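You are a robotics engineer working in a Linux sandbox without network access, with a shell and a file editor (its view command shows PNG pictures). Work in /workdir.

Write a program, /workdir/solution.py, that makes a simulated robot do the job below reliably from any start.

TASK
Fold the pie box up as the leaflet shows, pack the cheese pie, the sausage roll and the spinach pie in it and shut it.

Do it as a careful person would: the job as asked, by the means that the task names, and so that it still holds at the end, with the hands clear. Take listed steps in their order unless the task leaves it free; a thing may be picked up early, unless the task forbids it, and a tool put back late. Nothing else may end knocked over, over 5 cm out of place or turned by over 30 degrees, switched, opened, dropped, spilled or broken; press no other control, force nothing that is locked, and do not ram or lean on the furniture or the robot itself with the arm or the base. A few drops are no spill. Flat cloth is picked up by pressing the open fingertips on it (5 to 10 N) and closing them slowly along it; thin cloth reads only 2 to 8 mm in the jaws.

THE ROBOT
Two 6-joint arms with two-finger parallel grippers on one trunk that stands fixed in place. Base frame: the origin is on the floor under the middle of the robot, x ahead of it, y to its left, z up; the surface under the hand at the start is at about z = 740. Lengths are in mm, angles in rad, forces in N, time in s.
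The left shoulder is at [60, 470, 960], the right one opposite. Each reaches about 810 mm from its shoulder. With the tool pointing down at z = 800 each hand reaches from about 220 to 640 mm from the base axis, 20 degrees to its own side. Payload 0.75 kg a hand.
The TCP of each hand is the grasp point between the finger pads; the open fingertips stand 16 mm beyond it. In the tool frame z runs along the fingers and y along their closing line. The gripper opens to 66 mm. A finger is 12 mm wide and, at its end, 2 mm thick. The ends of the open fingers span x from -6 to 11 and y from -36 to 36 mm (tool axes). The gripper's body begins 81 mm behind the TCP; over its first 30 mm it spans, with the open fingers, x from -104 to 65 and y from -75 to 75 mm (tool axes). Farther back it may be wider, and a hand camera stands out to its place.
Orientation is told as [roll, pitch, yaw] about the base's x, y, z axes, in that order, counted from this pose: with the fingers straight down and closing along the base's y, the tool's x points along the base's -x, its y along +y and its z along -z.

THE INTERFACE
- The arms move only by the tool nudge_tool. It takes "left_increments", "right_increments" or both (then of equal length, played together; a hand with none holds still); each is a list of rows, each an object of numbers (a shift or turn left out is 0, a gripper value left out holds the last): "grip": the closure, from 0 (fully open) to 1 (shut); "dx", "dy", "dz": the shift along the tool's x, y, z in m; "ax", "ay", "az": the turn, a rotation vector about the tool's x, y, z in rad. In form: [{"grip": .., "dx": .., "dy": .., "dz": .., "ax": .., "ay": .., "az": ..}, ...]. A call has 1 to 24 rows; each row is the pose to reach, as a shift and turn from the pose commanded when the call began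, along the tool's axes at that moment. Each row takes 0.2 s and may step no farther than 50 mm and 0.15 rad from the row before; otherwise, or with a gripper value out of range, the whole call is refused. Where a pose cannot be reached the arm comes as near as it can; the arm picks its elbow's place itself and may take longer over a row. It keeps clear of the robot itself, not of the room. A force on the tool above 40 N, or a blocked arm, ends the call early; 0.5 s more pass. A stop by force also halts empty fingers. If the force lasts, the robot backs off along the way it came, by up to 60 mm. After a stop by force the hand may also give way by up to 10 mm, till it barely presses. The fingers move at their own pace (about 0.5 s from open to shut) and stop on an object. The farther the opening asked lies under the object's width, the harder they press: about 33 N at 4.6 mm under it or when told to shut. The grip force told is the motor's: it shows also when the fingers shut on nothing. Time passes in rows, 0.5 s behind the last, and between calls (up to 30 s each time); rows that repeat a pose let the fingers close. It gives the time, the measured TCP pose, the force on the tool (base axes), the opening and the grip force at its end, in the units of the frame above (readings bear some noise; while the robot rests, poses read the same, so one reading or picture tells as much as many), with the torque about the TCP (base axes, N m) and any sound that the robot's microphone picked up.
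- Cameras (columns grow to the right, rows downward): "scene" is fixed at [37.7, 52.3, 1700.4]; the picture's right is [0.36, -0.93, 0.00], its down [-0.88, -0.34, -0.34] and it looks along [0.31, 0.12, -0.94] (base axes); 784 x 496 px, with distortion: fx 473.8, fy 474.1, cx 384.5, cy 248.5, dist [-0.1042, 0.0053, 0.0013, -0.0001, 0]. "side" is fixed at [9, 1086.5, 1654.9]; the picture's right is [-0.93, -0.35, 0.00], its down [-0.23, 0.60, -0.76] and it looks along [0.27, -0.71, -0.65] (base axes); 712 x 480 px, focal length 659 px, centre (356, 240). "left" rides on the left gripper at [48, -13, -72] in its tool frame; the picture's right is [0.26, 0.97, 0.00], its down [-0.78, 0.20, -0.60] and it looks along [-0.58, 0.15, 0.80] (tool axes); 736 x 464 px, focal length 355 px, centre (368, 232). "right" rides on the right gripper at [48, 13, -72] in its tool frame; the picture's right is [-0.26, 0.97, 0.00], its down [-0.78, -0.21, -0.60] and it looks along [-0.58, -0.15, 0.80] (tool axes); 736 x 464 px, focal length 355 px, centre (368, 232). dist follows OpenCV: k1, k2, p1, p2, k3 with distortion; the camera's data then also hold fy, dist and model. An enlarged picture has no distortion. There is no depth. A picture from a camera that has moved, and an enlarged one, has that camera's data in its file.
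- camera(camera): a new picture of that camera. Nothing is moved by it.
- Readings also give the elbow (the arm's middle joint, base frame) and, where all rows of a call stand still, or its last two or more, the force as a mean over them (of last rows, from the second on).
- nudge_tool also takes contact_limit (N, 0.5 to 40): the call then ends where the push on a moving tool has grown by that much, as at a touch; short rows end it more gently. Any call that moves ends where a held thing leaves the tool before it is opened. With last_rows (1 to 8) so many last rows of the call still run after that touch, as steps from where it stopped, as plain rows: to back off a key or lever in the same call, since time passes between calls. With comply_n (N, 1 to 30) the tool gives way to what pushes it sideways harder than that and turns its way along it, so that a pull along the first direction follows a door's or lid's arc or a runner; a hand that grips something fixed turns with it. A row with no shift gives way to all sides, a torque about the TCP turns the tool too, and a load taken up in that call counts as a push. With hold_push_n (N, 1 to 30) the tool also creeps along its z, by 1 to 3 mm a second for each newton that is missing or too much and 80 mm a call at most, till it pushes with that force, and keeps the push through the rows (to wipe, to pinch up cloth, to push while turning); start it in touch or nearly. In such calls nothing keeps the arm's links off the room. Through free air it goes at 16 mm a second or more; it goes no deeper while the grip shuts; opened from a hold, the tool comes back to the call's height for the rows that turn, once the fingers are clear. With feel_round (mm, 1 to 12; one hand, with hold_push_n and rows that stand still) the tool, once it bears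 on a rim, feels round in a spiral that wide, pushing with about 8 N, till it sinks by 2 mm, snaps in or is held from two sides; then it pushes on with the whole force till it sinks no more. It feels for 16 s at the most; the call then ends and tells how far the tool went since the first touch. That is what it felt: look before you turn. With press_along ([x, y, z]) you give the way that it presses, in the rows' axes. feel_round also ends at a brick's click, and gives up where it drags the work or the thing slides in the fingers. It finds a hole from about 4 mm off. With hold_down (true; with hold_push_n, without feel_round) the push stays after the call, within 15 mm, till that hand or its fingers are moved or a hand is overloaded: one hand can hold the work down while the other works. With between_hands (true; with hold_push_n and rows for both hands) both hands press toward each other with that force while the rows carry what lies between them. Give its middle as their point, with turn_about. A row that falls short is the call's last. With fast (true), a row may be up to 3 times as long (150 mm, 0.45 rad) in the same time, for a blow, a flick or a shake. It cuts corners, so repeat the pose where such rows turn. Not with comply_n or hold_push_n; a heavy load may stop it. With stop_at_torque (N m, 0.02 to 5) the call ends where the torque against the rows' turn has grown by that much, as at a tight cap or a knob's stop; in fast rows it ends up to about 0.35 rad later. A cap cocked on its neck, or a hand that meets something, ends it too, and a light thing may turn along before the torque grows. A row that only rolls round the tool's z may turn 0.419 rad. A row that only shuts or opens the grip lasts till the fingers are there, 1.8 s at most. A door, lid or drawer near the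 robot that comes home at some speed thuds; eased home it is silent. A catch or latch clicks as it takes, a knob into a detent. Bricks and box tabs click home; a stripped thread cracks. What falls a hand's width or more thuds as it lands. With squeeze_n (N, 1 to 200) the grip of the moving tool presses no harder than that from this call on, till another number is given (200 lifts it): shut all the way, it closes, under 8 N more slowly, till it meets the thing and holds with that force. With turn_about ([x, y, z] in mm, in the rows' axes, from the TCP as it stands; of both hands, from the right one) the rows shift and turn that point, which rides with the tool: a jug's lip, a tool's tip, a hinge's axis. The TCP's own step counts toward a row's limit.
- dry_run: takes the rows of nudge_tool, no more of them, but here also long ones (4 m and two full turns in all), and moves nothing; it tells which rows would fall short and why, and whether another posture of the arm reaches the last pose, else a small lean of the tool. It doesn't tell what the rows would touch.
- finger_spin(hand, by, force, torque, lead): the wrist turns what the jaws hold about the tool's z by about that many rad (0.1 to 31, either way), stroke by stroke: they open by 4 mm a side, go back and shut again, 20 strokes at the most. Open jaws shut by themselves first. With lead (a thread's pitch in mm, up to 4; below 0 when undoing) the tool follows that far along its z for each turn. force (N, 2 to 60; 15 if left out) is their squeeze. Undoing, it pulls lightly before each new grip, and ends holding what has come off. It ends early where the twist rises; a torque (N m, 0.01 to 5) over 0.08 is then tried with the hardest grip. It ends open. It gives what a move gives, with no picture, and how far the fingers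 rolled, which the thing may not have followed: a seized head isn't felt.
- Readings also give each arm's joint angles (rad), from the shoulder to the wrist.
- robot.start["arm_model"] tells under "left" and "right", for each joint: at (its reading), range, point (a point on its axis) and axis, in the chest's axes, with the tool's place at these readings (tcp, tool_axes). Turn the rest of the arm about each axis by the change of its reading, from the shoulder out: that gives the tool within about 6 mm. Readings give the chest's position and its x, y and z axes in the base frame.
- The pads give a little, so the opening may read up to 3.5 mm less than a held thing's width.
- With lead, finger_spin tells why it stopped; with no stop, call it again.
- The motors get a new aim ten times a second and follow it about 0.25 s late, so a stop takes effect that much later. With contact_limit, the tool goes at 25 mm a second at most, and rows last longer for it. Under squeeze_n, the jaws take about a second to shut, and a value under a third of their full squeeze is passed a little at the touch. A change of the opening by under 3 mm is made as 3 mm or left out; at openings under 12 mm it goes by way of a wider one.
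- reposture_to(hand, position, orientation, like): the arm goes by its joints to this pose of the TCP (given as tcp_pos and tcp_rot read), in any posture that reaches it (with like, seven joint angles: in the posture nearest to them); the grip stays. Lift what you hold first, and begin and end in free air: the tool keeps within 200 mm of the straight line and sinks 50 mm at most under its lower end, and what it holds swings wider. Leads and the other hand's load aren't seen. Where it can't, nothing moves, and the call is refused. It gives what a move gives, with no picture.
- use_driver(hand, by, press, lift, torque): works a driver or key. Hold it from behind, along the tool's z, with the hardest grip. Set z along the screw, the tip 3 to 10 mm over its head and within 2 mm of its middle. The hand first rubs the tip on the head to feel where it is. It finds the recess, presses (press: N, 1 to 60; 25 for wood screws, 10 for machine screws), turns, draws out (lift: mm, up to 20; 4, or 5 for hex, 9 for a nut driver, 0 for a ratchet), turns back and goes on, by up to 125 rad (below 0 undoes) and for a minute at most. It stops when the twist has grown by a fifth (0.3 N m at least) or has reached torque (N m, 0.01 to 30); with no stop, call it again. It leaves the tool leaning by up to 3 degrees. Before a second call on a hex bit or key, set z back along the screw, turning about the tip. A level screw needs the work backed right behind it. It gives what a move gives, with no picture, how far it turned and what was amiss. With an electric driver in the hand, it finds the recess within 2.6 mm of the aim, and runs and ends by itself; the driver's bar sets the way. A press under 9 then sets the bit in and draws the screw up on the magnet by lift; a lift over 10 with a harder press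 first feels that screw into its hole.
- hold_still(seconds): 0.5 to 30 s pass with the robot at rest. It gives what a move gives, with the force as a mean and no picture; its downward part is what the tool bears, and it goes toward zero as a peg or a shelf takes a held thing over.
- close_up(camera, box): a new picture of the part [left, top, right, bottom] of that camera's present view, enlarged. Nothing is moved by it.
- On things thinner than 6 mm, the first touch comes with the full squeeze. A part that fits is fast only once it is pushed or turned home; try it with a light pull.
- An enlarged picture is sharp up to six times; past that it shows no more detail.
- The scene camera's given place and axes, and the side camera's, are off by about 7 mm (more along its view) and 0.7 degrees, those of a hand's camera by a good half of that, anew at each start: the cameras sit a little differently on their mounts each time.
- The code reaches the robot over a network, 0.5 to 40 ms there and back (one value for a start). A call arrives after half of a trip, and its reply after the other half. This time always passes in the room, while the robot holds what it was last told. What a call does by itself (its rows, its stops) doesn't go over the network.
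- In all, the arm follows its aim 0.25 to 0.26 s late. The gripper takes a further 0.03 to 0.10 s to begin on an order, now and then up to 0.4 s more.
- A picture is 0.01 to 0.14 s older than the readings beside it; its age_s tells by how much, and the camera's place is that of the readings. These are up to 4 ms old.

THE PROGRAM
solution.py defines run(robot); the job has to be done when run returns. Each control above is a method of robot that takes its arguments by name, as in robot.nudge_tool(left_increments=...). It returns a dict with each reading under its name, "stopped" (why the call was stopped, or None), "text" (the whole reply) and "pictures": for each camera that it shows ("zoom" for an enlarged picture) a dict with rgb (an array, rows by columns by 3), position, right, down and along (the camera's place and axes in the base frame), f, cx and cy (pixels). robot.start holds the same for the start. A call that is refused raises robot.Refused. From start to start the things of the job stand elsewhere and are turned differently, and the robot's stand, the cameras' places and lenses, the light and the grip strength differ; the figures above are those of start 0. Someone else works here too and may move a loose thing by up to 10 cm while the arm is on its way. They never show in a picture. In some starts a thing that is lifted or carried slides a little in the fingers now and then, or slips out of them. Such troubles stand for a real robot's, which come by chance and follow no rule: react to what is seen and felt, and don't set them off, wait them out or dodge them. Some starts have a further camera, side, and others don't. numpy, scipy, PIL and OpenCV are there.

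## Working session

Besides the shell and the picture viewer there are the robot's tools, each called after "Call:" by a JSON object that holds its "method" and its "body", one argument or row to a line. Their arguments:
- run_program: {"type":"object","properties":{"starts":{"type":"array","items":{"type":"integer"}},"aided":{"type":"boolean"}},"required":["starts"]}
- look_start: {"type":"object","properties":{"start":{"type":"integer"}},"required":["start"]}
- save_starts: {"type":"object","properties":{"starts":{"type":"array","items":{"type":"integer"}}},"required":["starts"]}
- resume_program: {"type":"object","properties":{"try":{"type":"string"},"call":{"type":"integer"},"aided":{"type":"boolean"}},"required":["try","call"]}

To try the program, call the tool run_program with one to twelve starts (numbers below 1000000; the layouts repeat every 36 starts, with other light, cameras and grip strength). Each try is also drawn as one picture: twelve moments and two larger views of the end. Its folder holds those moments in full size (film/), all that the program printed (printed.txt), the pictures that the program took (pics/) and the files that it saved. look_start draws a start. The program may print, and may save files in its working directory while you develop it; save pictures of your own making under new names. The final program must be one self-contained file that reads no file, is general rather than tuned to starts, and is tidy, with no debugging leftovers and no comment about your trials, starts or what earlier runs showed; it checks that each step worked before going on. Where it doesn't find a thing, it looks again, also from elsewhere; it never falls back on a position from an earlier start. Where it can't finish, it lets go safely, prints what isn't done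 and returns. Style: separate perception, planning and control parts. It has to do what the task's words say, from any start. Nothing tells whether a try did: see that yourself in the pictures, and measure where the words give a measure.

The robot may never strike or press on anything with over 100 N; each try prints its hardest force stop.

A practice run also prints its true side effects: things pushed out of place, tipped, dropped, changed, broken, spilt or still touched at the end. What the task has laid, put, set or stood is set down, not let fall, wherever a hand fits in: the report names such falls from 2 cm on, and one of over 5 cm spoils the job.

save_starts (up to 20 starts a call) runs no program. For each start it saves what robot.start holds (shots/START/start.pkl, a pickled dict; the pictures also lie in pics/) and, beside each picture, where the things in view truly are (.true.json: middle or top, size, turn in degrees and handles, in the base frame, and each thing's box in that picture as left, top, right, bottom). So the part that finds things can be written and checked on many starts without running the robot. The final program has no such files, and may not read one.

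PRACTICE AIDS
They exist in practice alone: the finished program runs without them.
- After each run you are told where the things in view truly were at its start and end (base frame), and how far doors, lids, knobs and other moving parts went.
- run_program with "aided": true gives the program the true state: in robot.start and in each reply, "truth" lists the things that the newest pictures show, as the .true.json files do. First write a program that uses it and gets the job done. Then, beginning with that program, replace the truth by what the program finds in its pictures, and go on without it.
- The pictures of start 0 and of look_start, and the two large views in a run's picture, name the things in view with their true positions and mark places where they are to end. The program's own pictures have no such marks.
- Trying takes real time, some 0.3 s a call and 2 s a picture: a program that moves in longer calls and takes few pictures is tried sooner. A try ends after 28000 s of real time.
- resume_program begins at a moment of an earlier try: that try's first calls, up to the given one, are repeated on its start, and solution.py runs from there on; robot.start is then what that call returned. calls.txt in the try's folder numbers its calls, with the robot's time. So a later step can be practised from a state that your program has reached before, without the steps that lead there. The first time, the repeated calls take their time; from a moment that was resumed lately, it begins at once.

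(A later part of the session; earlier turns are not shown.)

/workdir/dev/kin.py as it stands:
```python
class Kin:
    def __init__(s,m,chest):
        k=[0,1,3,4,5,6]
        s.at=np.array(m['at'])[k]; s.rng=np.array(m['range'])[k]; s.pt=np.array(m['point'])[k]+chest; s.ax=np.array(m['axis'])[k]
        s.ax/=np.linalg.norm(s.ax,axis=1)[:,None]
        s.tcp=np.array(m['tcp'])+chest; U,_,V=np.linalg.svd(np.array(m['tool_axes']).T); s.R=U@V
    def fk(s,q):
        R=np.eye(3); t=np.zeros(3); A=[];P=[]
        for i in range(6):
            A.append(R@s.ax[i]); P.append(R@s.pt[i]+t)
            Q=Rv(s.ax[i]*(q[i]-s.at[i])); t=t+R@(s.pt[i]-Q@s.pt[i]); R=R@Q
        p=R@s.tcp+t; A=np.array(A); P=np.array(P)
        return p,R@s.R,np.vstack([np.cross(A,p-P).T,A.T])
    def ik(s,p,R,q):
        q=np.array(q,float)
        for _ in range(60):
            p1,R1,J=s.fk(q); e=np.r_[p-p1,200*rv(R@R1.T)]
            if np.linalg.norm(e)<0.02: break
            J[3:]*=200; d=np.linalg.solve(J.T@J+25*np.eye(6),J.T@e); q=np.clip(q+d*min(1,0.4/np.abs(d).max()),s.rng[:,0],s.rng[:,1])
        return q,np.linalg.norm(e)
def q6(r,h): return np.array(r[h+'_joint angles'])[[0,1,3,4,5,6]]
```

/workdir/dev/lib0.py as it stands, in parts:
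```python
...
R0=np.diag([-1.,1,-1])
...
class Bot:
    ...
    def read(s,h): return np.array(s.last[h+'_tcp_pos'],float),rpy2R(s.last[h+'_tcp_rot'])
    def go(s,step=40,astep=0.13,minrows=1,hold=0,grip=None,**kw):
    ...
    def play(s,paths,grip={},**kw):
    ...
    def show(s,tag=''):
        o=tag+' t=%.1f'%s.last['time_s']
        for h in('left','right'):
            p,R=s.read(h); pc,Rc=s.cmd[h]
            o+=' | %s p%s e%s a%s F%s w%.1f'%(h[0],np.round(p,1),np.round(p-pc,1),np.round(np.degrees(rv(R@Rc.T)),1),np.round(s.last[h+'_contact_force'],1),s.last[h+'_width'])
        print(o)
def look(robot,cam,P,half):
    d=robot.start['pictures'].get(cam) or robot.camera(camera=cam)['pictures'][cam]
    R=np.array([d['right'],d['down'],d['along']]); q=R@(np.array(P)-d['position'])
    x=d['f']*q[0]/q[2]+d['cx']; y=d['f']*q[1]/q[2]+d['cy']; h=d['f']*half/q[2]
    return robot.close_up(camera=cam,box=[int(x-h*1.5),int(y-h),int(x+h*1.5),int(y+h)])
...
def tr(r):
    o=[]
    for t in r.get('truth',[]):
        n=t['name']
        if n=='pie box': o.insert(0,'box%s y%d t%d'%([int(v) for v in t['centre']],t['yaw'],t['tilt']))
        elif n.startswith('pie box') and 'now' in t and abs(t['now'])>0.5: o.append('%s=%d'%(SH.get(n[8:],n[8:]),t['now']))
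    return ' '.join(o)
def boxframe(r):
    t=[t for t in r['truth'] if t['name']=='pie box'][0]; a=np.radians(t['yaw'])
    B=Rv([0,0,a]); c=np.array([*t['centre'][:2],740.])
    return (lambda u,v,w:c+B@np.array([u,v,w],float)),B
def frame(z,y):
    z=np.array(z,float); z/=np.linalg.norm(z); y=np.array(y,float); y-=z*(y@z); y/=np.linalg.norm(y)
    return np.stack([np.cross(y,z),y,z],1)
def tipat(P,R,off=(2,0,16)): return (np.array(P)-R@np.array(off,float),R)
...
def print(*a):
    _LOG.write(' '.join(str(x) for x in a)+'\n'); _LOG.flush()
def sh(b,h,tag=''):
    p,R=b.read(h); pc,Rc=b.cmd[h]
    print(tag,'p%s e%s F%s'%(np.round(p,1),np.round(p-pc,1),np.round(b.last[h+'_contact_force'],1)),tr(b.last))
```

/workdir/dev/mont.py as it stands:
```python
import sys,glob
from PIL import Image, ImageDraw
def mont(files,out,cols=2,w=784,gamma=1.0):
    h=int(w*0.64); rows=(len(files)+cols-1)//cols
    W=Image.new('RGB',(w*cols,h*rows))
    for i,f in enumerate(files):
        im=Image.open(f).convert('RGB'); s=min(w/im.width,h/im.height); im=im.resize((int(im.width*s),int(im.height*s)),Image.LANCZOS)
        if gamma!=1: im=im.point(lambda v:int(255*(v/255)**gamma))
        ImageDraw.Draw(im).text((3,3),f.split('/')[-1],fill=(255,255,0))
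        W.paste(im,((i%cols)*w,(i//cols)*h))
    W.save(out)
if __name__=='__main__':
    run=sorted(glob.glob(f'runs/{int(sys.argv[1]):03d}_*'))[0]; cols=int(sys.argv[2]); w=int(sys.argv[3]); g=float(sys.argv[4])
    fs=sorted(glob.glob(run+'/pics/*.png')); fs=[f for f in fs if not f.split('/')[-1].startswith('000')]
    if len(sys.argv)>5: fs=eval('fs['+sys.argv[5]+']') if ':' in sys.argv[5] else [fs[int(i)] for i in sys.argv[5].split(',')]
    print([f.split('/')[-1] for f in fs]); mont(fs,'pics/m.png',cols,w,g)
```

```bash
cd /workdir; cut -c1-130 runs/010*/log.txt | grep -v 'as was asked'; tail -3 runs/010*/printed.txt
```

```text
vert closed p[392.3 170.5 801.4] e[-0.6  0.6  5.4] F[ 0.1 -1.5  1.8] box[371, 172, 741] y-96 t0
  touch p[392.9 170.  758.5] e[0. 0. 0.] F[ 2.2 -0.7  2.7] box[371, 172, 741] y-96 t0
  press p[394.6 168.7 758.4] e[ 1.7 -1.3 -0.1] F[-3.5  4.2  9.1] box[372, 170, 741] y-96 t0
  drag p[393.5 173.5 758.3] e[  0.6 -16.5  -0.2] F[ 2.7 -7.3  8.2] box[372, 175, 741] y-96 t0
  drag p[394.  192.4 758.6] e[  1.1 -17.6   0.1] F[ 2.1 -6.9  9.3] box[373, 193, 741] y-97 t0
  drag p[394.8 192.1 758.4] e[ 1.9  2.1 -0.1] F[-6.6  6.2 12. ] box[373, 193, 741] y-97 t0
  drag p[398.7 176.5 758.3] e[ 5.8  6.5 -0.2] F[-3.8  7.   9.5] box[375, 178, 741] y-94 t0
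vert open p[395.4 172.6 798.9] e[-1.6 -4.   2.9] F[-1.5  1.  -1. ] box[375, 178, 741] y-94 t0
  touch p[400.1 168.6 758.9] e[0. 0. 0.] F[0.5 0.  1.7] box[375, 178, 741] y-94 t0
  press p[400.7 168.4 758.7] e[ 0.6 -0.2 -0.2] F[-2.2  2.1 14.3] box[375, 178, 741] y-94 t0
  drag p[398.9 172.3 759.9] e[ -1.2 -16.3   1. ] F[ 2.8 -7.2  9.3] box[375, 180, 741] y-94 t0
  drag p[398.6 192.8 759.7] e[ -1.5 -15.8   0.8] F[ 0.9 -8.   9.5] box[375, 198, 741] y-95 t0
  drag p[399.7 192.1 759. ] e[-0.4  3.5  0.1] F[-5.8  5.2 13.1] box[375, 198, 741] y-95 t0
  drag p[403.  177.7 758.7] e[ 2.9  9.1 -0.2] F[-4.5  6.9 10.4] box[377, 185, 741] y-93 t0
tilt about closing p[400.9 181.8 806.9] e[ 3.9 -8.4 12. ] F[-0.3  0.2  1.4] box[377, 185, 741] y-93 t0
  touch p[399.  182.7 760.2] e[0. 0. 0.] F[-0.7 -0.2  1.8] box[378, 184, 741] y-92 t0
  press p[399.8 181.7 760.1] e[ 0.8 -1.  -0.1] F[-7.1  3.4 11.5] box[378, 183, 741] y-92 t0
  drag p[399.8 185.5 760.2] e[  0.8 -17.2   0. ] F[ 0.2 -7.2  9.4] box[379, 186, 741] y-93 t0
  drag p[400.6 205.5 760.1] e[  1.6 -17.2  -0.1] F[ 1.7 -5.7  8.6] box[379, 203, 741] y-93 t0
  drag p[401.5 205.8 759.9] e[ 2.5  3.1 -0.3] F[-7.5  5.8 13.6] box[380, 203, 741] y-93 t0
  drag p[405.2 189.3 760.1] e[ 6.2  6.6 -0.1] F[-4.6  6.4 10.8] box[382, 189, 741] y-91 t0
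tilt about x p[402.7 191.6 797.1] e[-0.3 -4.1  3.2] F[ 2.7 -1.9 -2.5] box[381, 188, 741] y-91 t0
  touch p[402.6 192.8 756.1] e[0. 0. 0.] F[-0.7 -0.7  2.4] box[382, 188, 741] y-91 t0
  press p[403.6 191.9 755.6] e[ 1.  -0.9 -0.5] F[-5.4  4.3 12.6] box[382, 187, 741] y-91 t0
  drag p[403.3 197.  755.9] e[  0.7 -15.8  -0.2] F[ 1.3 -6.9  8.8] box[382, 191, 741] y-92 t0
  drag p[403.5 216.2 756. ] e[  0.9 -16.6  -0.1] F[ 2.3 -6.6  9.5] box[383, 208, 741] y-92 t0
  drag p[403.9 216.5 755.7] e[ 1.3  3.7 -0.4] F[-6.5  4.7 13.6] box[383, 208, 741] y-92 t0
  drag p[408.4 199.4 756.2] e[5.8 6.6 0.1] F[-5.3  6.3 11.4] box[385, 193, 741] y-91 t0
tilt about x open p[403.1 198.  794.6] e[-2.9 -2.7  0.7] F[ 1.7 -1.1 -2.8] box[384, 193, 741] y-91 t0
  touch p[405.9 196.8 764.9] e[0. 0. 0.] F[-0.6 -0.6  1.9] box[385, 193, 741] y-91 t0
  press p[406.6 196.2 764.5] e[ 0.7 -0.6 -0.4] F[-4.8  4.3 12.7] box[386, 192, 741] y-91 t0
  drag p[406.5 200.9 764.5] e[  0.6 -15.9  -0.4] F[ 2.1 -4.5  8.8] box[386, 195, 741] y-91 t0
  drag p[407.8 222.  764.9] e[  1.9 -14.8   0. ] F[ 3.2 -7.1  8.7] box[386, 212, 741] y-92 t0
  drag p[408.4 221.7 764.5] e[ 2.5  4.9 -0.4] F[-6.7  5.9 14.4] box[386, 212, 741] y-92 t0
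  drag p[411.9 204.4 764.9] e[6.  7.6 0. ] F[-4.6  6.5  9.8] box[389, 196, 741] y-91 t0
```

```bash
cd /workdir; cat >> dev/lib0.py <<'E'
def sync(b,h): b.cmd[h]=(b.read(h)[0],b.cmd[h][1])
def down(b,h): return (b.cmd[h][1].T@[0,0,-1.]).tolist()
def touch(b,h,depth=45,lim=3):
    p,R=b.cmd[h]; b.go(**{h:(p-[0,0,depth],R)},step=4,contact_limit=lim); sync(b,h)
def hold(b,h,F=15):
    touch(b,h); b.go(**{h:b.cmd[h]},minrows=6,hold_push_n=F,press_along=down(b,h),hold_down=True)
def rel(b,h,d,**kw):
    p,R=b.cmd[h]; return b.go(**{h:(p+d,R)},**kw)
E
cat dev/lib0.py dev/kin.py > solution.py; cat >> solution.py <<'E'
def run(robot):
    b=Bot(robot); b.cmd={h:(b.cmd[h][0],R0) for h in b.cmd}; W,B=boxframe(robot.start)
    Rr=frame([0.25,0.55,-0.8],[0.9,-0.4,0]) if 0 else frame([0.25,0.55,-0.8],[-0.9,0.4,0])
    th=np.radians(20)
    Rl=frame(B@[np.sin(th),0,-np.cos(th)],-B[:,0]); off=(2,35,16)
    b.go(left=tipat(W(-160,-88,60),Rl,off),right=tipat(W(70,-30,30),Rr),grip={'left':0,'right':1},hold=2); b.show()
    hold(b,'right',18); b.show()
    b.go(left=tipat(W(-160,-88,20),Rl,off)); touch(b,'left',lim=2); b.show()
    rel(b,'left',B@[35,0,0],step=3,hold_push_n=2,press_along=down(b,'left')); b.show(); print(tr(b.last))
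    look(robot,'side',W(-130,-80,10),50); robot.camera(camera='left')
    for d in ([0,0,2],[0,0,2],[0,0,2],[0,0,4],[1,0,5],[2,0,5],[4,0,6],[8,0,8],[10,0,6],[12,0,3],[12,0,0],[12,0,0],[-20,0,0],[-20,0,0],[-30,0,0]):
        rel(b,'left',B@d,step=3); sh(b,'left',str(d))
        if d in([0,0,4],[8,0,8],[-30,0,0]): look(robot,'side',W(-120,-80,20),70)
    for i in range(3):
        r=robot.hold_still(seconds=5); print(tr(r))
    b.show()
E
```

```text
(no output)
```

Call:
{"method": "run_program", "body": {
  "starts": [1],
  "aided": true
}}

```text
start 1: the program ran to its end; ended at 50 s after 29 calls; force stops 1, the hardest at 44 N; side effects: pie box is still touched; picture: runs/011_start1/film.png
truly, at the start (base frame, mm): pie box middle [371.0, 172.0, 741.0], turned -96.0 degrees; cheese pie middle [526.0, -306.0, 754.0], turned 54.0 degrees; pie box inside top [375.0, 171.0, 742.0], turned -96.0 degrees; sausage roll middle [455.0, -255.0, 755.0], turned 54.0 degrees; spinach pie middle [383.0, -203.0, 754.0], turned 54.0 degrees; pastry tray middle [455.0, -255.0, 744.0], turned 54.0 degrees; pie box front wall middle [281.0, 181.0, 741.0], turned to 0.0 degrees (shut 90.0, open 0.0); pie box right front ear middle [271.0, 67.0, 741.0], turned to -0.0 degrees (shut 90.0, open 0.0); pie box right outer wall middle [359.0, 49.0, 741.0], turned to -0.0 degrees (shut 90.0, open 0.0); pie box right wall top middle [356.0, 15.0, 741.0], turned to 0.0 degrees (shut 90.0, open 0.0); pie box back wall middle [461.0, 163.0, 741.0], turned to -0.0 degrees (shut 90.0, open 0.0); pie box right back ear middle [448.0, 49.0, 741.0], turned to 0.0 degrees (shut 90.0, open 0.0); pie box right inner wall middle [352.0, -18.0, 741.0], turned to 0.0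 degrees (shut 90.0, open 0.0); pie box left front ear middle [294.0, 294.0, 741.0], turned to -0.0 degrees (shut 90.0, open 0.0); pie box left outer wall middle [383.0, 294.0, 741.0], turned to -0.0 degrees (shut 90.0, open 0.0); pie box left back ear middle [471.0, 277.0, 741.0], turned to 0.0 degrees (shut 90.0, open 0.0)
truly, at the end (base frame, mm): pie box middle [379.0, 173.0, 741.0], turned -89.0 degrees; cheese pie middle [526.0, -306.0, 754.0], turned 54.0 degrees; pie box inside top [383.0, 174.0, 742.0], turned -89.0 degrees; sausage roll middle [455.0, -255.0, 755.0], turned 54.0 degrees; spinach pie middle [383.0, -203.0, 754.0], turned 54.0 degrees; pie box left front ear middle [287.0, 283.0, 754.0], turned to 29.2 degrees (shut 90.0, open 0.0); pie box right front ear middle [292.0, 57.0, 741.0], turned to 0.2 degrees (shut 90.0, open 0.0); pie box right outer wall middle [381.0, 51.0, 741.0], turned to -0.0 degrees (shut 90.0, open 0.0); pie box front wall middle [289.0, 171.0, 741.0], turned to 0.0 degrees (shut 90.0, open 0.0); pie box right wall top middle [382.0, 16.0, 741.0], turned to 0.0 degrees (shut 90.0, open 0.0); pie box left outer wall middle [376.0, 296.0, 741.0], turned to 0.0 degrees (shut 90.0, open 0.0); pie box left wall top middle [375.0, 331.0, 741.0], turned to -0.0 degrees (shut 90.0, open 0.0); pie box left inner wall middle [374.0, 365.0, 741.0], turned to 0.0 degrees (shut 90.0, open 0.0); pie box right inner wall middle [383.0, -18.0, 741.0], turned to 0.0 degrees (shut 90.0, open 0.0); pie box right back ear middle [470.0, 61.0, 741.0], turned to 0.1 degrees (shut 90.0, open 0.0); pie box back wall middle [469.0, 176.0, 741.0], turned to -0.0 degrees (shut 90.0, open 0.0)
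truly, parts that move: pie box front wall turns from 90 (shut) to 0 (open) degrees: 0 at the start, 0 to 1.6 on the way, 0 at the end; pie box right front ear turns from 90 (shut) to 0 (open) degrees: -0 at the start, -0 to 0.2 on the way, 0.2 at the end; pie box right outer wall turns from 90 (shut) to 0 (open) degrees: -0 at the start, -0 to -0 on the way, -0 at the end; pie box right wall top turns from 90 (shut) to 0 (open) degrees: 0 at the start, 0 to 0 on the way, 0 at the end; pie box back wall turns from 90 (shut) to 0 (open) degrees: -0 at the start, -0 to -0 on the way, -0 at the end; pie box right back ear turns from 90 (shut) to 0 (open) degrees: 0 at the start, 0 to 0.1 on the way, 0.1 at the end; pie box right inner wall turns from 90 (shut) to 0 (open) degrees: 0 at the start, 0 to 0 on the way, 0 at the end; pie box left front ear turns from 90 (shut) to 0 (open) degrees: -0 at the start, -0.1 to 60.3 on the way, 29.2 at the end
```

```bash
cd /workdir; cat runs/011*/log.txt | grep -v 'as was asked'; python3 dev/mont.py 11 3 520 0.7
```

```text
 t=3.2 | l p[298.8 310.7 836.1] e[-0.5 -2.1  9.1] a[ 0.3  0.4 -0.5] F[ 0.3 -0.6  2. ] w65.9 | r p[328.7  90.8 776.9] e[-1.8 -7.4 -7.1] a[-1.6  0.8 -0.1] F[-2.6 -5.4  1.1] w0.0
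 t=7.2 | l p[298.5 311.6 835.7] e[-0.8 -1.2  8.7] a[ 0.6  0.5 -0.6] F[ 0.2  0.5 -0.6] w65.9 | r p[333.5 100.8 754.2] e[ 4.2  8.5 -1. ] a[ 1.  -0.5 -0.1] F[-5.1 -9.7 16.9] w0.0
 t=10.4 | l p[302.7 310.2 768.7] e[0. 0. 0.] a[-0.  -0.1 -0.4] F[ 2.1 -1.   1.1] w65.9 | r p[334.5 102.8 754. ] e[ 5.2 10.5 -1.2] a[ 1.4 -0.8 -0.1] F[-4.2 -8.4 17.5] w0.0
 t=13.4 | l p[297.4 298.5 767. ] e[-1.6 23.1 -1.7] a[1.5 1.1 2.1] F[-5.  18.2  4.3] w66.2 | r p[341.7  98.9 754.4] e[12.4  6.6 -0.8] a[ 1.2 -0.8 -0.8] F[ -2.9 -10.6  16.5] w0.0
box[377, 179, 741] y-91 t0
[0, 0, 2] p[296.8 297.8 766.7] e[-2.2 22.4 -4. ] F[-3.2 18.  -0.4] box[377, 179, 741] y-91 t0
[0, 0, 2] p[294.8 297.5 766.9] e[-4.2 22.1 -5.8] F[-2.2 16.6 -3.3] box[377, 179, 741] y-90 t0
[0, 0, 2] p[293.7 297.  768. ] e[-5.3 21.6 -6.7] F[-2.9 16.  -3.8] box[377, 179, 741] y-90 t0 LFE=1
[0, 0, 4] p[293.7 296.7 772.8] e[-5.3 21.3 -5.9] F[-2.6 16.2 -2.3] box[377, 179, 741] y-90 t0 LFE=6
[1, 0, 5] p[293.8 296.  777.2] e[-5.1 21.6 -6.5] F[-3.2 17.  -1.1] box[377, 179, 741] y-90 t0 LFE=11
[2, 0, 5] p[293.8 294.7 782.2] e[-4.9 22.3 -6.5] F[-3.5 18.3  0.3] box[377, 179, 741] y-90 t0 LFE=16
[4, 0, 6] p[294.2 291.8 789.7] e[-4.1 23.4 -5. ] F[-4.1 18.8  5.9] box[377, 179, 741] y-90 t0 LFE=25
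[8, 0, 8] p[295.1 286.4 798.3] e[-2.4 25.9 -4.4] F[-7.1 23.8 12.5] box[377, 179, 741] y-90 t0 LFE=36
STOP stopped in row 4 (left hand): the force on the tool passed its limit at 44 N (the readings are from after the stop); the commanded pose is now the measured one
[10, 0, 6] p[296.6 272.  813.2] e[ 0.2 21.5  4.5] F[0.2 0.7 2.4] box[377, 179, 741] y-90 t0 LFE=58 FW=1
[12, 0, 3] p[296.  268.5 813.8] e[ 0.8 29.9  2.1] F[-2.1  6.9  6.3] box[378, 178, 741] y-89 t0 LFE=60
[12, 0, 0] p[292.7 252.5 813.3] e[-1.2 25.8  1.6] F[-2.7  2.6  0.8] box[379, 173, 741] y-89 t0 LFE=29
[12, 0, 0] p[291.8 239.8 813.7] e[-0.9 25.1  2. ] F[-2.1  3.7  1.1] box[379, 173, 741] y-89 t0 LFE=29
[-20, 0, 0] p[293.9 255.5 812. ] e[-0.9 20.9  0.3] F[ 3.7 -2.4 -1.6] box[379, 173, 741] y-89 t0 LFE=29
[-20, 0, 0] p[296.2 274.8 812.2] e[-0.6 20.3  0.5] F[ 3.  -2.9 -2.7] box[379, 173, 741] y-89 t0 LFE=29
[-30, 0, 0] p[298.  305.  813.4] e[-2.  20.7  1.7] F[ 3.6 -1.6 -1.6] box[379, 173, 741] y-89 t0 LFE=29
box[379, 173, 741] y-89 t0 LFE=29
box[379, 173, 741] y-89 t0 LFE=29
box[379, 173, 741] y-89 t0 LFE=29
 t=33.1 | l p[298.  305.  813.4] e[-2.  20.7  1.7] a[1.2 1.6 2.5] F[ 3.6 -1.6 -1.6] w65.9 | r p[343.7  98.2 754.8] e[14.4  5.9 -0.4] a[ 1.3 -0.6 -0.9] F[ 0.3 -0.1  0.3] w0.0
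['009_zoom.png', '010_left.png', '015_zoom.png', '021_zoom.png', '031_zoom.png']
```

View /workdir/pics/m.png

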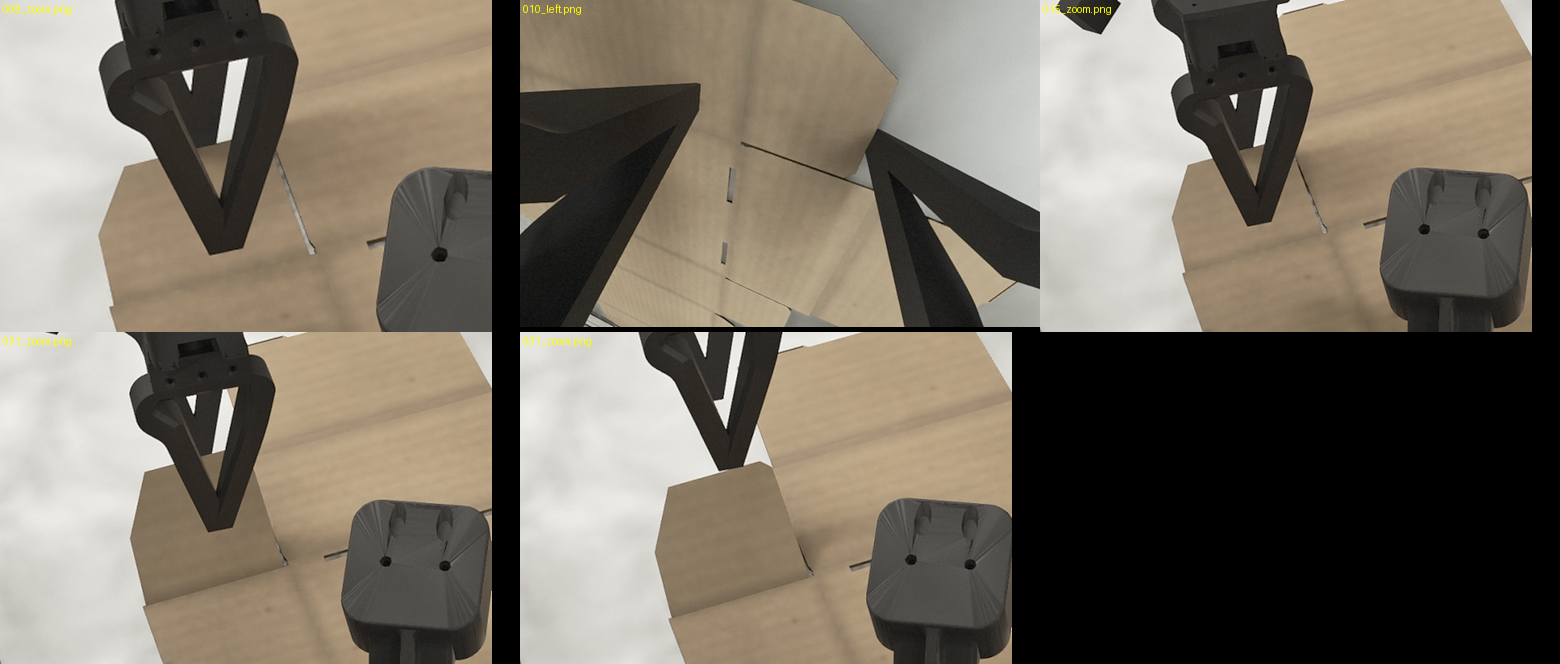

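```bash
cd /workdir; cat dev/lib0.py dev/kin.py > solution.py; cat >> solution.py <<'E'
def run(robot):
    b=Bot(robot); print(list(robot.start)); W,B=boxframe(robot.start)
    rel(b,'left',[0,0,40]); rel(b,'right',[0,0,60])
    Rl=frame([0,0,-1],-B[:,0])
    b.go(left=tipat(W(-160,-88,70),Rl),grip={'left':1},hold=2)
    b.go(left=tipat(W(-160,-88,18),Rl))
    for u in (-110,-100,-90):
        b.go(left=tipat(W(u,-88,18),Rl),step=8); sh(b,'left','nohold u%d'%u)
    b.go(left=tipat(W(-160,-88,18),Rl),step=12); sh(b,'left','back')
    W,B=boxframe(b.last)
    b.go(right=tipat(W(80,-30,30),b.cmd['right'][1])); hold(b,'right',8); sh(b,'right','hold')
    W,B=boxframe(b.last)
    for u in (-100,-85,-75,-65,-55):
        b.go(left=tipat(W(u,-88,18),Rl),step=10); sh(b,'left','u%d'%u)
        b.go(left=tipat(W(-130,-88,18),Rl),step=12); sh(b,'left','   back')
    b.go(left=tipat(W(-65,-88,18),Rl),step=10); sh(b,'left','again')
    b.last=robot.hold_still(seconds=20)
    b.go(left=tipat(W(-130,-88,18),Rl),step=12); sh(b,'left','   back')
    for i in range(3):
        r=robot.hold_still(seconds=20); print(tr(r))
E
```

```text
(no output)
```

Call:
{"method": "resume_program", "body": {
  "try": "runs/011_start1",
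  "call": 26,
  "aided": true
}}

```text
start 1: the program ran to its end; ended at 152 s after 27 calls; force stops 1, the hardest at 44 N; side effects: pie box is still touched; picture: runs/012_start1/film.png
truly, at the start (base frame, mm): pie box middle [371.0, 172.0, 741.0], turned -96.0 degrees; cheese pie middle [526.0, -306.0, 754.0], turned 54.0 degrees; pie box inside top [375.0, 171.0, 742.0], turned -96.0 degrees; sausage roll middle [455.0, -255.0, 755.0], turned 54.0 degrees; spinach pie middle [383.0, -203.0, 754.0], turned 54.0 degrees; pastry tray middle [455.0, -255.0, 744.0], turned 54.0 degrees; pie box front wall middle [281.0, 181.0, 741.0], turned to 0.0 degrees (shut 90.0, open 0.0); pie box right front ear middle [271.0, 67.0, 741.0], turned to -0.0 degrees (shut 90.0, open 0.0); pie box right outer wall middle [359.0, 49.0, 741.0], turned to -0.0 degrees (shut 90.0, open 0.0); pie box right wall top middle [356.0, 15.0, 741.0], turned to 0.0 degrees (shut 90.0, open 0.0); pie box back wall middle [461.0, 163.0, 741.0], turned to -0.0 degrees (shut 90.0, open 0.0); pie box right back ear middle [448.0, 49.0, 741.0], turned to 0.0 degrees (shut 90.0, open 0.0); pie box right inner wall middle [352.0, -18.0, 741.0], turned to 0.0 degrees (shut 90.0, open 0.0); pie box left front ear middle [294.0, 294.0, 741.0], turned to -0.0 degrees (shut 90.0, open 0.0); pie box left outer wall middle [383.0, 294.0, 741.0], turned to -0.0 degrees (shut 90.0, open 0.0); pie box left back ear middle [471.0, 277.0, 741.0], turned to 0.0 degrees (shut 90.0, open 0.0)
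truly, at the end (base frame, mm): pie box middle [400.0, 94.0, 741.0], turned -65.0 degrees; cheese pie middle [526.0, -306.0, 754.0], turned 54.0 degrees; pie box inside top [404.0, 96.0, 742.0], turned -65.0 degrees; sausage roll middle [455.0, -255.0, 755.0], turned 54.0 degrees; spinach pie middle [383.0, -203.0, 754.0], turned 54.0 degrees; pie box left inner wall middle [319.0, 267.0, 741.0], turned to -0.0 degrees (shut 90.0, open 0.0); pie box front wall middle [318.0, 56.0, 741.0], turned to 0.0 degrees (shut 90.0, open 0.0); pie box left wall top middle [333.0, 237.0, 741.0], turned to 0.0 degrees (shut 90.0, open 0.0); pie box left outer wall middle [348.0, 206.0, 741.0], turned to 0.0 degrees (shut 90.0, open 0.0); pie box left front ear middle [272.0, 159.0, 751.0], turned to 22.4 degrees (shut 90.0, open 0.0); pie box right front ear middle [368.0, -47.0, 741.0], turned to 0.2 degrees (shut 90.0, open 0.0); pie box right outer wall middle [452.0, -17.0, 741.0], turned to 0.1 degrees (shut 90.0, open 0.0); pie box right wall top middle [467.0, -48.0, 741.0], turned to -0.1 degrees (shut 90.0, open 0.0); pie box back wall middle [482.0, 133.0, 741.0], turned to -0.0 degrees (shut 90.0, open 0.0); pie box left back ear middle [432.0, 236.0, 741.0], turned to 0.4 degrees (shut 90.0, open 0.0); pie box right back ear middle [529.0, 29.0, 741.0], turned to 0.3 degrees (shut 90.0, open 0.0)
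truly, parts that move: pie box front wall turns from 90 (shut) to 0 (open) degrees: 0 at the start, 0 to 1.6 on the way, 0 at the end; pie box right front ear turns from 90 (shut) to 0 (open) degrees: -0 at the start, -0 to 0.3 on the way, 0.2 at the end; pie box right outer wall turns from 90 (shut) to 0 (open) degrees: -0 at the start, -0 to 0.2 on the way, 0.1 at the end; pie box right wall top turns from 90 (shut) to 0 (open) degrees: 0 at the start, -0.1 to 0 on the way, -0.1 at the end; pie box back wall turns from 90 (shut) to 0 (open) degrees: -0 at the start, -0 to -0 on the way, -0 at the end; pie box right back ear turns from 90 (shut) to 0 (open) degrees: 0 at the start, 0 to 0.3 on the way, 0.3 at the end; pie box right inner wall turns from 90 (shut) to 0 (open) degrees: 0 at the start, -0.1 to 0 on the way, -0 at the end; pie box left front ear turns from 90 (shut) to 0 (open) degrees: -0 at the start, -0.1 to 60.3 on the way, 22.4 at the end
```

```bash
cd /workdir; cat runs/012*/log.txt | grep -v 'as was asked'
```

```text
['stopped', 'text', 'time_s', 'left_tcp_pos', 'left_tcp_rot', 'left_contact_force', 'left_wrist_torque', 'left_width', 'left_finger_force', 'left_joint angles', 'left_elbow', 'right_tcp_pos', 'right_tcp_rot', 'right_contact_force', 'right_wrist_torque', 'right_width', 'right_finger_force', 'right_joint angles', 'right_elbow', 'chest position', 'chest axes', 'stops so far', '7.19 times; it has an f, cx and cy of its own', 'truth', 'pictures', 'arm_model']
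nohold u-110 p[291.  287.2 774.4] e[-0.1  5.7  0.4] F[-1.8  2.6  2. ] box[377, 151, 741] y-85 t0 LFE=27
nohold u-100 p[291.5 277.4 775.1] e[0.2 5.9 1.1] F[-2.2  3.8  1.2] box[377, 143, 741] y-83 t0 LFE=25
nohold u-90 p[291.2 267.7 775.5] e[-0.2  6.2  1.5] F[-2.3  2.7  1. ] box[377, 135, 741] y-82 t0 LFE=24
back p[290.8 330.4 772.1] e[ 0.6 -1.1 -1.9] F[ 3.4 -2.6 -1.4] box[377, 134, 741] y-82 t0 LFE=24
hold p[356.7  46.7 755.7] e[1.  3.2 0.2] F[-4.4 -5.7 11.8] box[379, 137, 741] y-82 t0 LFE=24
u-100 p[277.4 241.4 769.7] e[-2.5 17.6 -4.3] F[-6.1 13.5  5.8] box[387, 118, 741] y-75 t0 LFE=20
   back p[276.1 251.3 769.8] e[ 0.3 -2.2 -4.2] F[ 2.6 -3.2 -3. ] box[387, 118, 741] y-75 t0 LFE=22
u-85 p[277.7 228.8 768. ] e[-4.3 19.8 -6. ] F[-6.9 14.2  4.3] box[391, 110, 741] y-72 t0 LFE=17
   back p[276.5 252.  769. ] e[ 0.7 -1.5 -5. ] F[ 2.7 -2.9 -3.1] box[391, 110, 741] y-72 t0 LFE=22
u-75 p[279.9 218.5 768. ] e[-3.5 19.4 -6. ] F[-7.6 15.7  6. ] box[395, 104, 741] y-70 t0 LFE=18
   back p[274.7 253.3 769.5] e[-1.1 -0.2 -4.5] F[ 2.6 -3.4 -1.6] box[395, 104, 741] y-70 t0 LFE=22
u-65 p[280.7 210.6 767.1] e[-4.1 21.4 -6.9] F[-7.8 15.6  5.4] box[398, 99, 741] y-68 t0 LFE=17
   back p[275.7 252.1 768.7] e[-0.1 -1.4 -5.3] F[ 2.7 -3.3 -2.9] box[398, 98, 741] y-68 t0 LFE=22
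u-55 p[283.  197.9 767.3] e[-3.2 18.6 -6.7] F[-8.8 16.7  5.6] box[402, 91, 741] y-65 t0 LFE=17
   back p[275.5 251.8 769.9] e[-0.3 -1.7 -4.1] F[ 2.6 -3.6 -2.5] box[402, 91, 741] y-65 t0 LFE=22
again p[284.9 197.9 770. ] e[ 0.1  8.7 -4. ] F[-3.2  6.   3. ] box[402, 92, 741] y-65 t0 LFE=21
   back p[275.2 250.8 769. ] e[-0.6 -2.7 -5. ] F[ 3.2 -3.  -1.7] box[401, 92, 741] y-65 t0 LFE=22
box[401, 93, 741] y-65 t0 LFE=22
box[400, 94, 741] y-65 t0 LFE=22
box[400, 94, 741] y-65 t0 LFE=22
```

```bash
cd /workdir; cat dev/lib0.py dev/kin.py > solution.py; cat >> solution.py <<'E'
def run(robot):
    b=Bot(robot); W,B=boxframe(robot.start)
    rel(b,'left',[0,0,40]); rel(b,'right',[0,0,60])
    th=np.radians(55)
    Rl=frame(B@[np.sin(th),0,-np.cos(th)],-B[:,0])
    b.go(left=tipat(W(-170,-85,70),Rl),grip={'left':1},hold=2)
    b.go(left=tipat(W(-170,-85,14),Rl))
    def at(a,r=32): 
        a=np.radians(a); return tipat(W(-88.5-r*np.cos(a)-3,-85,r*np.sin(a)+1),Rl)
    for a in (22,40,60,75,90):
        b.go(left=at(a),step=8); sh(b,'left','nohold a%d'%a)
    W,B=boxframe(b.last)
    b.go(left=at(22),step=8); sh(b,'left','back')
    b.go(right=tipat(W(80,-30,30),b.cmd['right'][1])); hold(b,'right',8); sh(b,'right','hold')
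    W,B=boxframe(b.last)
    for a in (60,75,90,105,120,135,150):
        b.play({'left':[at(x) for x in np.linspace(a-40,a,6)]}); sh(b,'left','a%d'%a)
        b.play({'left':[at(x) for x in np.linspace(a-10,max(22,a-90),6)]}); sh(b,'left','   back')
    for i in range(3):
        r=robot.hold_still(seconds=20); print(tr(r))
E
```

```text
(no output)
```

Call:
{"method": "resume_program", "body": {
  "try": "runs/011_start1",
  "call": 26,
  "aided": true
}}

```text
start 1: the program ran to its end; ended at 135 s after 30 calls; force stops 0; side effects: pie box is still touched; picture: runs/013_start1/film.png
truly, at the start (base frame, mm): pie box middle [371.0, 172.0, 741.0], turned -96.0 degrees; cheese pie middle [526.0, -306.0, 754.0], turned 54.0 degrees; pie box inside top [375.0, 171.0, 742.0], turned -96.0 degrees; sausage roll middle [455.0, -255.0, 755.0], turned 54.0 degrees; spinach pie middle [383.0, -203.0, 754.0], turned 54.0 degrees; pastry tray middle [455.0, -255.0, 744.0], turned 54.0 degrees; pie box front wall middle [281.0, 181.0, 741.0], turned to 0.0 degrees (shut 90.0, open 0.0); pie box right front ear middle [271.0, 67.0, 741.0], turned to -0.0 degrees (shut 90.0, open 0.0); pie box right outer wall middle [359.0, 49.0, 741.0], turned to -0.0 degrees (shut 90.0, open 0.0); pie box right wall top middle [356.0, 15.0, 741.0], turned to 0.0 degrees (shut 90.0, open 0.0); pie box back wall middle [461.0, 163.0, 741.0], turned to -0.0 degrees (shut 90.0, open 0.0); pie box right back ear middle [448.0, 49.0, 741.0], turned to 0.0 degrees (shut 90.0, open 0.0); pie box right inner wall middle [352.0, -18.0, 741.0], turned to 0.0 degrees (shut 90.0, open 0.0); pie box left front ear middle [294.0, 294.0, 741.0], turned to -0.0 degrees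 (shut 90.0, open 0.0); pie box left outer wall middle [383.0, 294.0, 741.0], turned to -0.0 degrees (shut 90.0, open 0.0); pie box left back ear middle [471.0, 277.0, 741.0], turned to 0.0 degrees (shut 90.0, open 0.0)
truly, at the end (base frame, mm): pie box middle [379.0, 147.0, 741.0], turned -81.0 degrees; cheese pie middle [526.0, -306.0, 754.0], turned 54.0 degrees; pie box inside top [383.0, 148.0, 742.0], turned -81.0 degrees; sausage roll middle [455.0, -255.0, 755.0], turned 54.0 degrees; spinach pie middle [383.0, -203.0, 754.0], turned 54.0 degrees; pie box left front ear middle [277.0, 227.0, 766.0], turned to 75.1 degrees (shut 90.0, open 0.0); pie box right front ear middle [309.0, 20.0, 741.0], turned to 0.1 degrees (shut 90.0, open 0.0); pie box right outer wall middle [398.0, 25.0, 741.0], turned to 0.0 degrees (shut 90.0, open 0.0); pie box left outer wall middle [360.0, 269.0, 741.0], turned to -0.0 degrees (shut 90.0, open 0.0); pie box front wall middle [290.0, 133.0, 741.0], turned to 0.0 degrees (shut 90.0, open 0.0); pie box right wall top middle [403.0, -8.0, 741.0], turned to -0.0 degrees (shut 90.0, open 0.0); pie box left wall top middle [355.0, 302.0, 741.0], turned to -0.0 degrees (shut 90.0, open 0.0); pie box left inner wall middle [350.0, 336.0, 741.0], turned to 0.0 degrees (shut 90.0, open 0.0); pie box right inner wall middle [408.0, -42.0, 741.0], turned to -0.0 degrees (shut 90.0, open 0.0); pie box right back ear middle [484.0, 48.0, 741.0], turned to 0.1 degrees (shut 90.0, open 0.0); pie box back wall middle [469.0, 161.0, 741.0], turned to -0.0 degrees (shut 90.0, open 0.0)
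truly, parts that move: pie box front wall turns from 90 (shut) to 0 (open) degrees: 0 at the start, 0 to 0.4 on the way, 0 at the end; pie box right front ear turns from 90 (shut) to 0 (open) degrees: -0 at the start, -0 to 0.2 on the way, 0.1 at the end; pie box right outer wall turns from 90 (shut) to 0 (open) degrees: -0 at the start, -0 to -0 on the way, 0 at the end; pie box right wall top turns from 90 (shut) to 0 (open) degrees: 0 at the start, 0 to 0 on the way, -0 at the end; pie box back wall turns from 90 (shut) to 0 (open) degrees: -0 at the start, -0 to -0 on the way, -0 at the end; pie box right back ear turns from 90 (shut) to 0 (open) degrees: 0 at the start, 0 to 0.1 on the way, 0.1 at the end; pie box right inner wall turns from 90 (shut) to 0 (open) degrees: 0 at the start, 0 to 0 on the way, -0 at the end; pie box left front ear turns from 90 (shut) to 0 (open) degrees: -0 at the start, -0 to 148.8 on the way, 75.1 at the end
```

```bash
cd /workdir; cat runs/013*/log.txt | grep -v 'as was asked'
```

```text
nohold a22 p[299.3 307.  765.2] e[5.6 1.2 3. ] F[0.4 0.5 1.5] box[378, 170, 741] y-88 t0 LFE=30
nohold a40 p[296.8 302.1 769.9] e[ 3.   1.4 -0.8] F[ 1.6  1.5 -4.6] box[377, 168, 741] y-87 t0 LFE=35
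nohold a60 p[297.4 293.9 777.7] e[ 3.5  1.8 -0.2] F[ 1.2  0.  -3.7] box[377, 161, 741] y-86 t0 LFE=39
nohold a75 p[296.8 285.5 780.4] e[ 2.8  1.1 -0.7] F[ 2.1  0.4 -3.1] box[376, 151, 741] y-84 t0 LFE=37
nohold a90 p[296.1 278.7 781.9] e[ 1.9  2.6 -0.3] F[ 2.   0.2 -3.1] box[375, 144, 741] y-83 t0 LFE=36
back p[284.8 267.9 765.7] e[7.2 0.9 3.5] F[2.8 0.3 1.3] box[374, 139, 741] y-81 t0 LFE=30
hold p[350.8  55.3 755. ] e[ 1.2  2.8 -5.8] F[-3.7 -5.2  8.4] box[376, 141, 741] y-81 t0 LFE=31
a60 p[284.  250.5 779.3] e[7.  3.5 1.4] F[ 1.2  1.  -4. ] box[377, 142, 741] y-81 t0 LFE=58
   back p[281.4 260.  766.5] e[ 6.5 -0.5  4.3] F[-0.8 -0.7  1.3] box[377, 142, 741] y-81 t0 LFE=41
a75 p[281.7 243.4 781.3] e[3.5 4.  0.2] F[-0.3  1.9 -3.4] box[377, 143, 741] y-81 t0 LFE=70
   back p[281.8 261.2 766.5] e[6.9 0.7 4.3] F[ 0.6 -0.7  1.6] box[377, 143, 741] y-81 t0 LFE=41
a90 p[281.  236.2 781.1] e[ 1.5  5.  -1.1] F[-1.3  3.1 -3.6] box[377, 143, 741] y-81 t0 LFE=84
   back p[283.1 259.7 766.3] e[ 8.2 -0.8  4.1] F[ 1.4 -1.1  1.5] box[378, 144, 741] y-81 t0 LFE=43
a105 p[283.7 227.6 781.4] e[2.9 4.6 0.3] F[-1.2  2.4 -0.5] box[378, 144, 741] y-81 t0 LFE=102
   back p[282.6 259.3 767.7] e[ 7.7 -1.2  5.5] F[ 1.  -0.7  1.2] box[378, 144, 741] y-81 t0 LFE=49
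a120 p[287.5 219.2 781.5] e[5.5 3.8 3.6] F[-2.5  2.2  2.6] box[378, 144, 741] y-81 t0 LFE=117
   back p[284.  256.6 771. ] e[ 8.8 -2.   4.8] F[ 0.6 -1.1  0.7] box[378, 144, 741] y-81 t0 LFE=58
a135 p[288.3 213.7 776.4] e[5.3 4.8 3.6] F[-2.1  1.6  3.6] box[378, 145, 741] y-81 t0 LFE=131
   back p[285.3 251.3 778. ] e[ 9.3 -2.3  5.2] F[ 1.6 -1.5  1.7] box[378, 145, 741] y-81 t0 LFE=65
a150 p[288.  206.5 770.2] e[4.2 2.7 4. ] F[-0.8  1.6  3.1] box[378, 145, 741] y-81 t0 LFE=148
   back p[285.8 245.6 782.5] e[ 8.8 -1.4  4.6] F[ 0.7 -1.7  0.7] box[378, 145, 741] y-81 t0 LFE=75
box[379, 146, 741] y-81 t0 LFE=75
box[379, 146, 741] y-81 t0 LFE=75
box[379, 147, 741] y-81 t0 LFE=75
```

```bash
cd /workdir; tail -22 runs/013*/calls.txt | head -12; cat dev/lib0.py dev/kin.py > solution.py; cat >> solution.py <<'E'
def run(robot):
    b=Bot(robot); W,B=boxframe(robot.start); t0=time.time()
    th=np.radians(55)
    Rl=frame(B@[np.sin(th),0,-np.cos(th)],-B[:,0])
    def at(a,r=32): 
        a=np.radians(a); return tipat(W(-88.5-r*np.cos(a)-3,-85,r*np.sin(a)+1),Rl)
    sh(b,'left','start')
    for a,dw in ((110,0),(110,0),(110,10),(110,30),(160,0),(170,0),(180,0),(195,0),(195,10)):
        b.play({'left':[at(x) for x in np.linspace(40,a,9)]}); sh(b,'left','a%d'%a)
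        if dw: b.last=robot.hold_still(seconds=dw); sh(b,'left','  dwell')
        b.play({'left':[at(x) for x in np.linspace(a-10,30,9)]}); sh(b,'left','   back')
    print(time.time()-t0,b.last['time_s']-robot.start['time_s'])
E
```

```text
35 43.2 s nudge_tool
36 44.5 s nudge_tool
37 45.6 s nudge_tool
38 47.8 s nudge_tool
39 49.5 s nudge_tool
40 51.2 s nudge_tool
41 52.9 s nudge_tool
42 54.6 s nudge_tool
43 56.4 s nudge_tool
44 58.1 s nudge_tool
45 59.8 s nudge_tool
46 61.5 s nudge_tool
```

Call:
{"method": "resume_program", "body": {
  "try": "runs/013_start1",
  "call": 43,
  "aided": true
}}

```text
start 1: the program ran to its end; ended at 151 s after 21 calls; force stops 2, the hardest at 49 N; side effects: none; picture: runs/014_start1/film.png
truly, at the start (base frame, mm): pie box middle [371.0, 172.0, 741.0], turned -96.0 degrees; cheese pie middle [526.0, -306.0, 754.0], turned 54.0 degrees; pie box inside top [375.0, 171.0, 742.0], turned -96.0 degrees; sausage roll middle [455.0, -255.0, 755.0], turned 54.0 degrees; spinach pie middle [383.0, -203.0, 754.0], turned 54.0 degrees; pastry tray middle [455.0, -255.0, 744.0], turned 54.0 degrees; pie box front wall middle [281.0, 181.0, 741.0], turned to 0.0 degrees (shut 90.0, open 0.0); pie box right front ear middle [271.0, 67.0, 741.0], turned to -0.0 degrees (shut 90.0, open 0.0); pie box right outer wall middle [359.0, 49.0, 741.0], turned to -0.0 degrees (shut 90.0, open 0.0); pie box right wall top middle [356.0, 15.0, 741.0], turned to 0.0 degrees (shut 90.0, open 0.0); pie box back wall middle [461.0, 163.0, 741.0], turned to -0.0 degrees (shut 90.0, open 0.0); pie box right back ear middle [448.0, 49.0, 741.0], turned to 0.0 degrees (shut 90.0, open 0.0); pie box right inner wall middle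 [352.0, -18.0, 741.0], turned to 0.0 degrees (shut 90.0, open 0.0); pie box left front ear middle [294.0, 294.0, 741.0], turned to -0.0 degrees (shut 90.0, open 0.0); pie box left outer wall middle [383.0, 294.0, 741.0], turned to -0.0 degrees (shut 90.0, open 0.0); pie box left back ear middle [471.0, 277.0, 741.0], turned to 0.0 degrees (shut 90.0, open 0.0)
truly, at the end (base frame, mm): pie box middle [381.0, 127.0, 741.0], turned -77.0 degrees; cheese pie middle [526.0, -306.0, 754.0], turned 54.0 degrees; pie box inside top [385.0, 128.0, 742.0], turned -77.0 degrees; sausage roll middle [455.0, -255.0, 755.0], turned 54.0 degrees; spinach pie middle [383.0, -203.0, 754.0], turned 54.0 degrees; pie box front wall middle [293.0, 107.0, 742.0], turned to 1.1 degrees (shut 90.0, open 0.0); pie box left front ear middle [275.0, 194.0, 768.0], turned to 88.7 degrees (shut 90.0, open 0.0); pie box right front ear middle [319.0, -4.0, 742.0], turned to 0.1 degrees (shut 90.0, open 0.0); pie box right outer wall middle [408.0, 7.0, 741.0], turned to 0.0 degrees (shut 90.0, open 0.0); pie box left wall top middle [346.0, 281.0, 741.0], turned to -0.8 degrees (shut 90.0, open 0.0); pie box left inner wall middle [339.0, 314.0, 741.0], turned to 0.8 degrees (shut 90.0, open 0.0); pie box left outer wall middle [354.0, 247.0, 741.0], turned to 0.1 degrees (shut 90.0, open 0.0); pie box right wall top middle [415.0, -26.0, 741.0], turned to -0.0 degrees (shut 90.0, open 0.0); pie box back wall middle [469.0, 147.0, 741.0], turned to -0.1 degrees (shut 90.0, open 0.0); pie box right inner wall middle [423.0, -59.0, 741.0], turned to -0.0 degrees (shut 90.0, open 0.0); pie box right back ear middle [493.0, 35.0, 741.0], turned to 0.1 degrees (shut 90.0, open 0.0)
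truly, parts that move: pie box front wall turns from 90 (shut) to 0 (open) degrees: 0 at the start, 0 to 1.2 on the way, 1.1 at the end; pie box right front ear turns from 90 (shut) to 0 (open) degrees: -0 at the start, -0 to 0.2 on the way, 0.1 at the end; pie box right outer wall turns from 90 (shut) to 0 (open) degrees: -0 at the start, -0 to -0 on the way, 0 at the end; pie box right wall top turns from 90 (shut) to 0 (open) degrees: 0 at the start, 0 to 0 on the way, -0 at the end; pie box back wall turns from 90 (shut) to 0 (open) degrees: -0 at the start, -1.2 to -0 on the way, -0.1 at the end; pie box right back ear turns from 90 (shut) to 0 (open) degrees: 0 at the start, 0 to 0.1 on the way, 0.1 at the end; pie box right inner wall turns from 90 (shut) to 0 (open) degrees: 0 at the start, 0 to 0 on the way, -0 at the end; pie box left front ear turns from 90 (shut) to 0 (open) degrees: -0 at the start, -0 to 164.7 on the way, 88.7 at the end
```

```bash
cd /workdir; cat runs/014*/log.txt | grep -v 'as was asked'
```

```text
start p[282.  261.1 766.7] e[0. 0. 0.] F[ 0.2 -0.3  1.8] box[377, 143, 741] y-81 t0 LFE=41
a110 p[278.  227.2 778.3] e[-2.4  4.7 -1.9] F[-1.3  2.1  1.3] box[377, 143, 741] y-81 t0 LFE=101
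   back p[276.9 259.2 766.4] e[ 2.6 -1.5  0.2] F[ 1.4 -1.1  1.8] box[378, 144, 741] y-81 t0 LFE=49
a110 p[278.4 226.5 778.3] e[-2.   4.  -1.9] F[-1.5  1.6 -0.4] box[378, 144, 741] y-81 t0 LFE=104
   back p[276.2 259.9 766.7] e[ 1.9 -0.8  0.5] F[ 0.9 -1.   1.9] box[378, 144, 741] y-81 t0 LFE=53
a110 p[277.9 225.7 777.5] e[-2.5  3.2 -2.7] F[-2.   2.7  0.2] box[378, 144, 741] y-81 t0 LFE=106
  dwell p[279.5 224.7 778. ] e[-0.9  2.2 -2.2] F[ 0.   1.3 -0.7] box[378, 145, 741] y-81 t0 LFE=109
   back p[276.4 260.5 765.8] e[ 2.1 -0.2 -0.4] F[ 1.4 -1.5  1.8] box[378, 145, 741] y-81 t0 LFE=63
a110 p[277.9 226.3 778.4] e[-2.5  3.8 -1.8] F[-1.9  1.5 -0.8] box[378, 145, 741] y-81 t0 LFE=106
  dwell p[281.2 223.9 779. ] e[ 0.8  1.4 -1.2] F[-0.4  1.4  0. ] box[379, 146, 741] y-81 t0 LFE=112
   back p[276.  258.3 765.8] e[ 1.7 -2.4 -0.4] F[ 1.2 -0.5  2.2] box[379, 146, 741] y-81 t0 LFE=65
a160 p[280.5 208.2 761.2] e[-2.9  4.6  0.1] F[-2.6  3.5  6.9] box[379, 146, 741] y-81 t0 LFE=164
   back p[276.7 258.4 767.6] e[ 2.4 -2.3  1.4] F[ 1.5 -1.4  2. ] box[379, 146, 741] y-81 t0 LFE=83
STOP stopped in row 9 (left hand): the force on the tool passed its limit at 48 N (the readings are from after the stop); the commanded pose is now the measured one
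a170 p[282.7 208.8 762.1] e[-0.9  6.6  6.4] F[0.3 0.8 1. ] box[379, 147, 741] y-81 t0 LFE=164
   back p[274.9 264.2 773.9] e[0.6 3.5 7.7] F[ 1.3 -1.2  1.2] box[379, 147, 741] y-81 t0 LFE=88
a180 p[282.4 212.4 762.7] e[-1.3 10.7 12.5] F[-10.2  11.5  34.5] box[379, 130, 742] y-78 t1 LFE=103 FW=0 BW=-1
   back p[275.8 264.7 774.3] e[1.5 4.  8.1] F[ 0.8 -1.2  1. ] box[379, 130, 741] y-78 t0 LFE=88 FW=0
STOP stopped in row 9 (left hand): the force on the tool passed its limit at 49 N (the readings are from after the stop); the commanded pose is now the measured one
a195 p[282.2 212.3 764.1] e[-1.3  9.5 22.2] F[-1.1  1.1  5.1] box[381, 127, 741] y-77 t0 LFE=89 FW=1 LT=0 LI=0
   back p[275.2 267.6 791.8] e[ 0.9  6.9 25.6] F[ 0.8 -0.5  1.6] box[381, 127, 741] y-77 t0 FW=1 LFE=88 LT=0 LI=0
a195 p[279.6 215.9 766.7] e[-3.9 13.1 24.8] F[-2.1  0.6  3.7] box[381, 127, 741] y-77 t0 LFE=88 FW=1 LT=0 LI=0
  dwell p[280.7 215.  766.6] e[-2.8 12.2 24.7] F[0.5 1.4 1.8] box[381, 127, 741] y-77 t0 LFE=88 FW=1 LT=0 LI=0
   back p[275.6 268.6 792.6] e[ 1.3  7.9 26.4] F[ 1.8 -0.9  1.8] box[381, 127, 741] y-77 t0 FW=1 LFE=88 LT=0 LI=0
69.98826861381531 94.29999999999998
```

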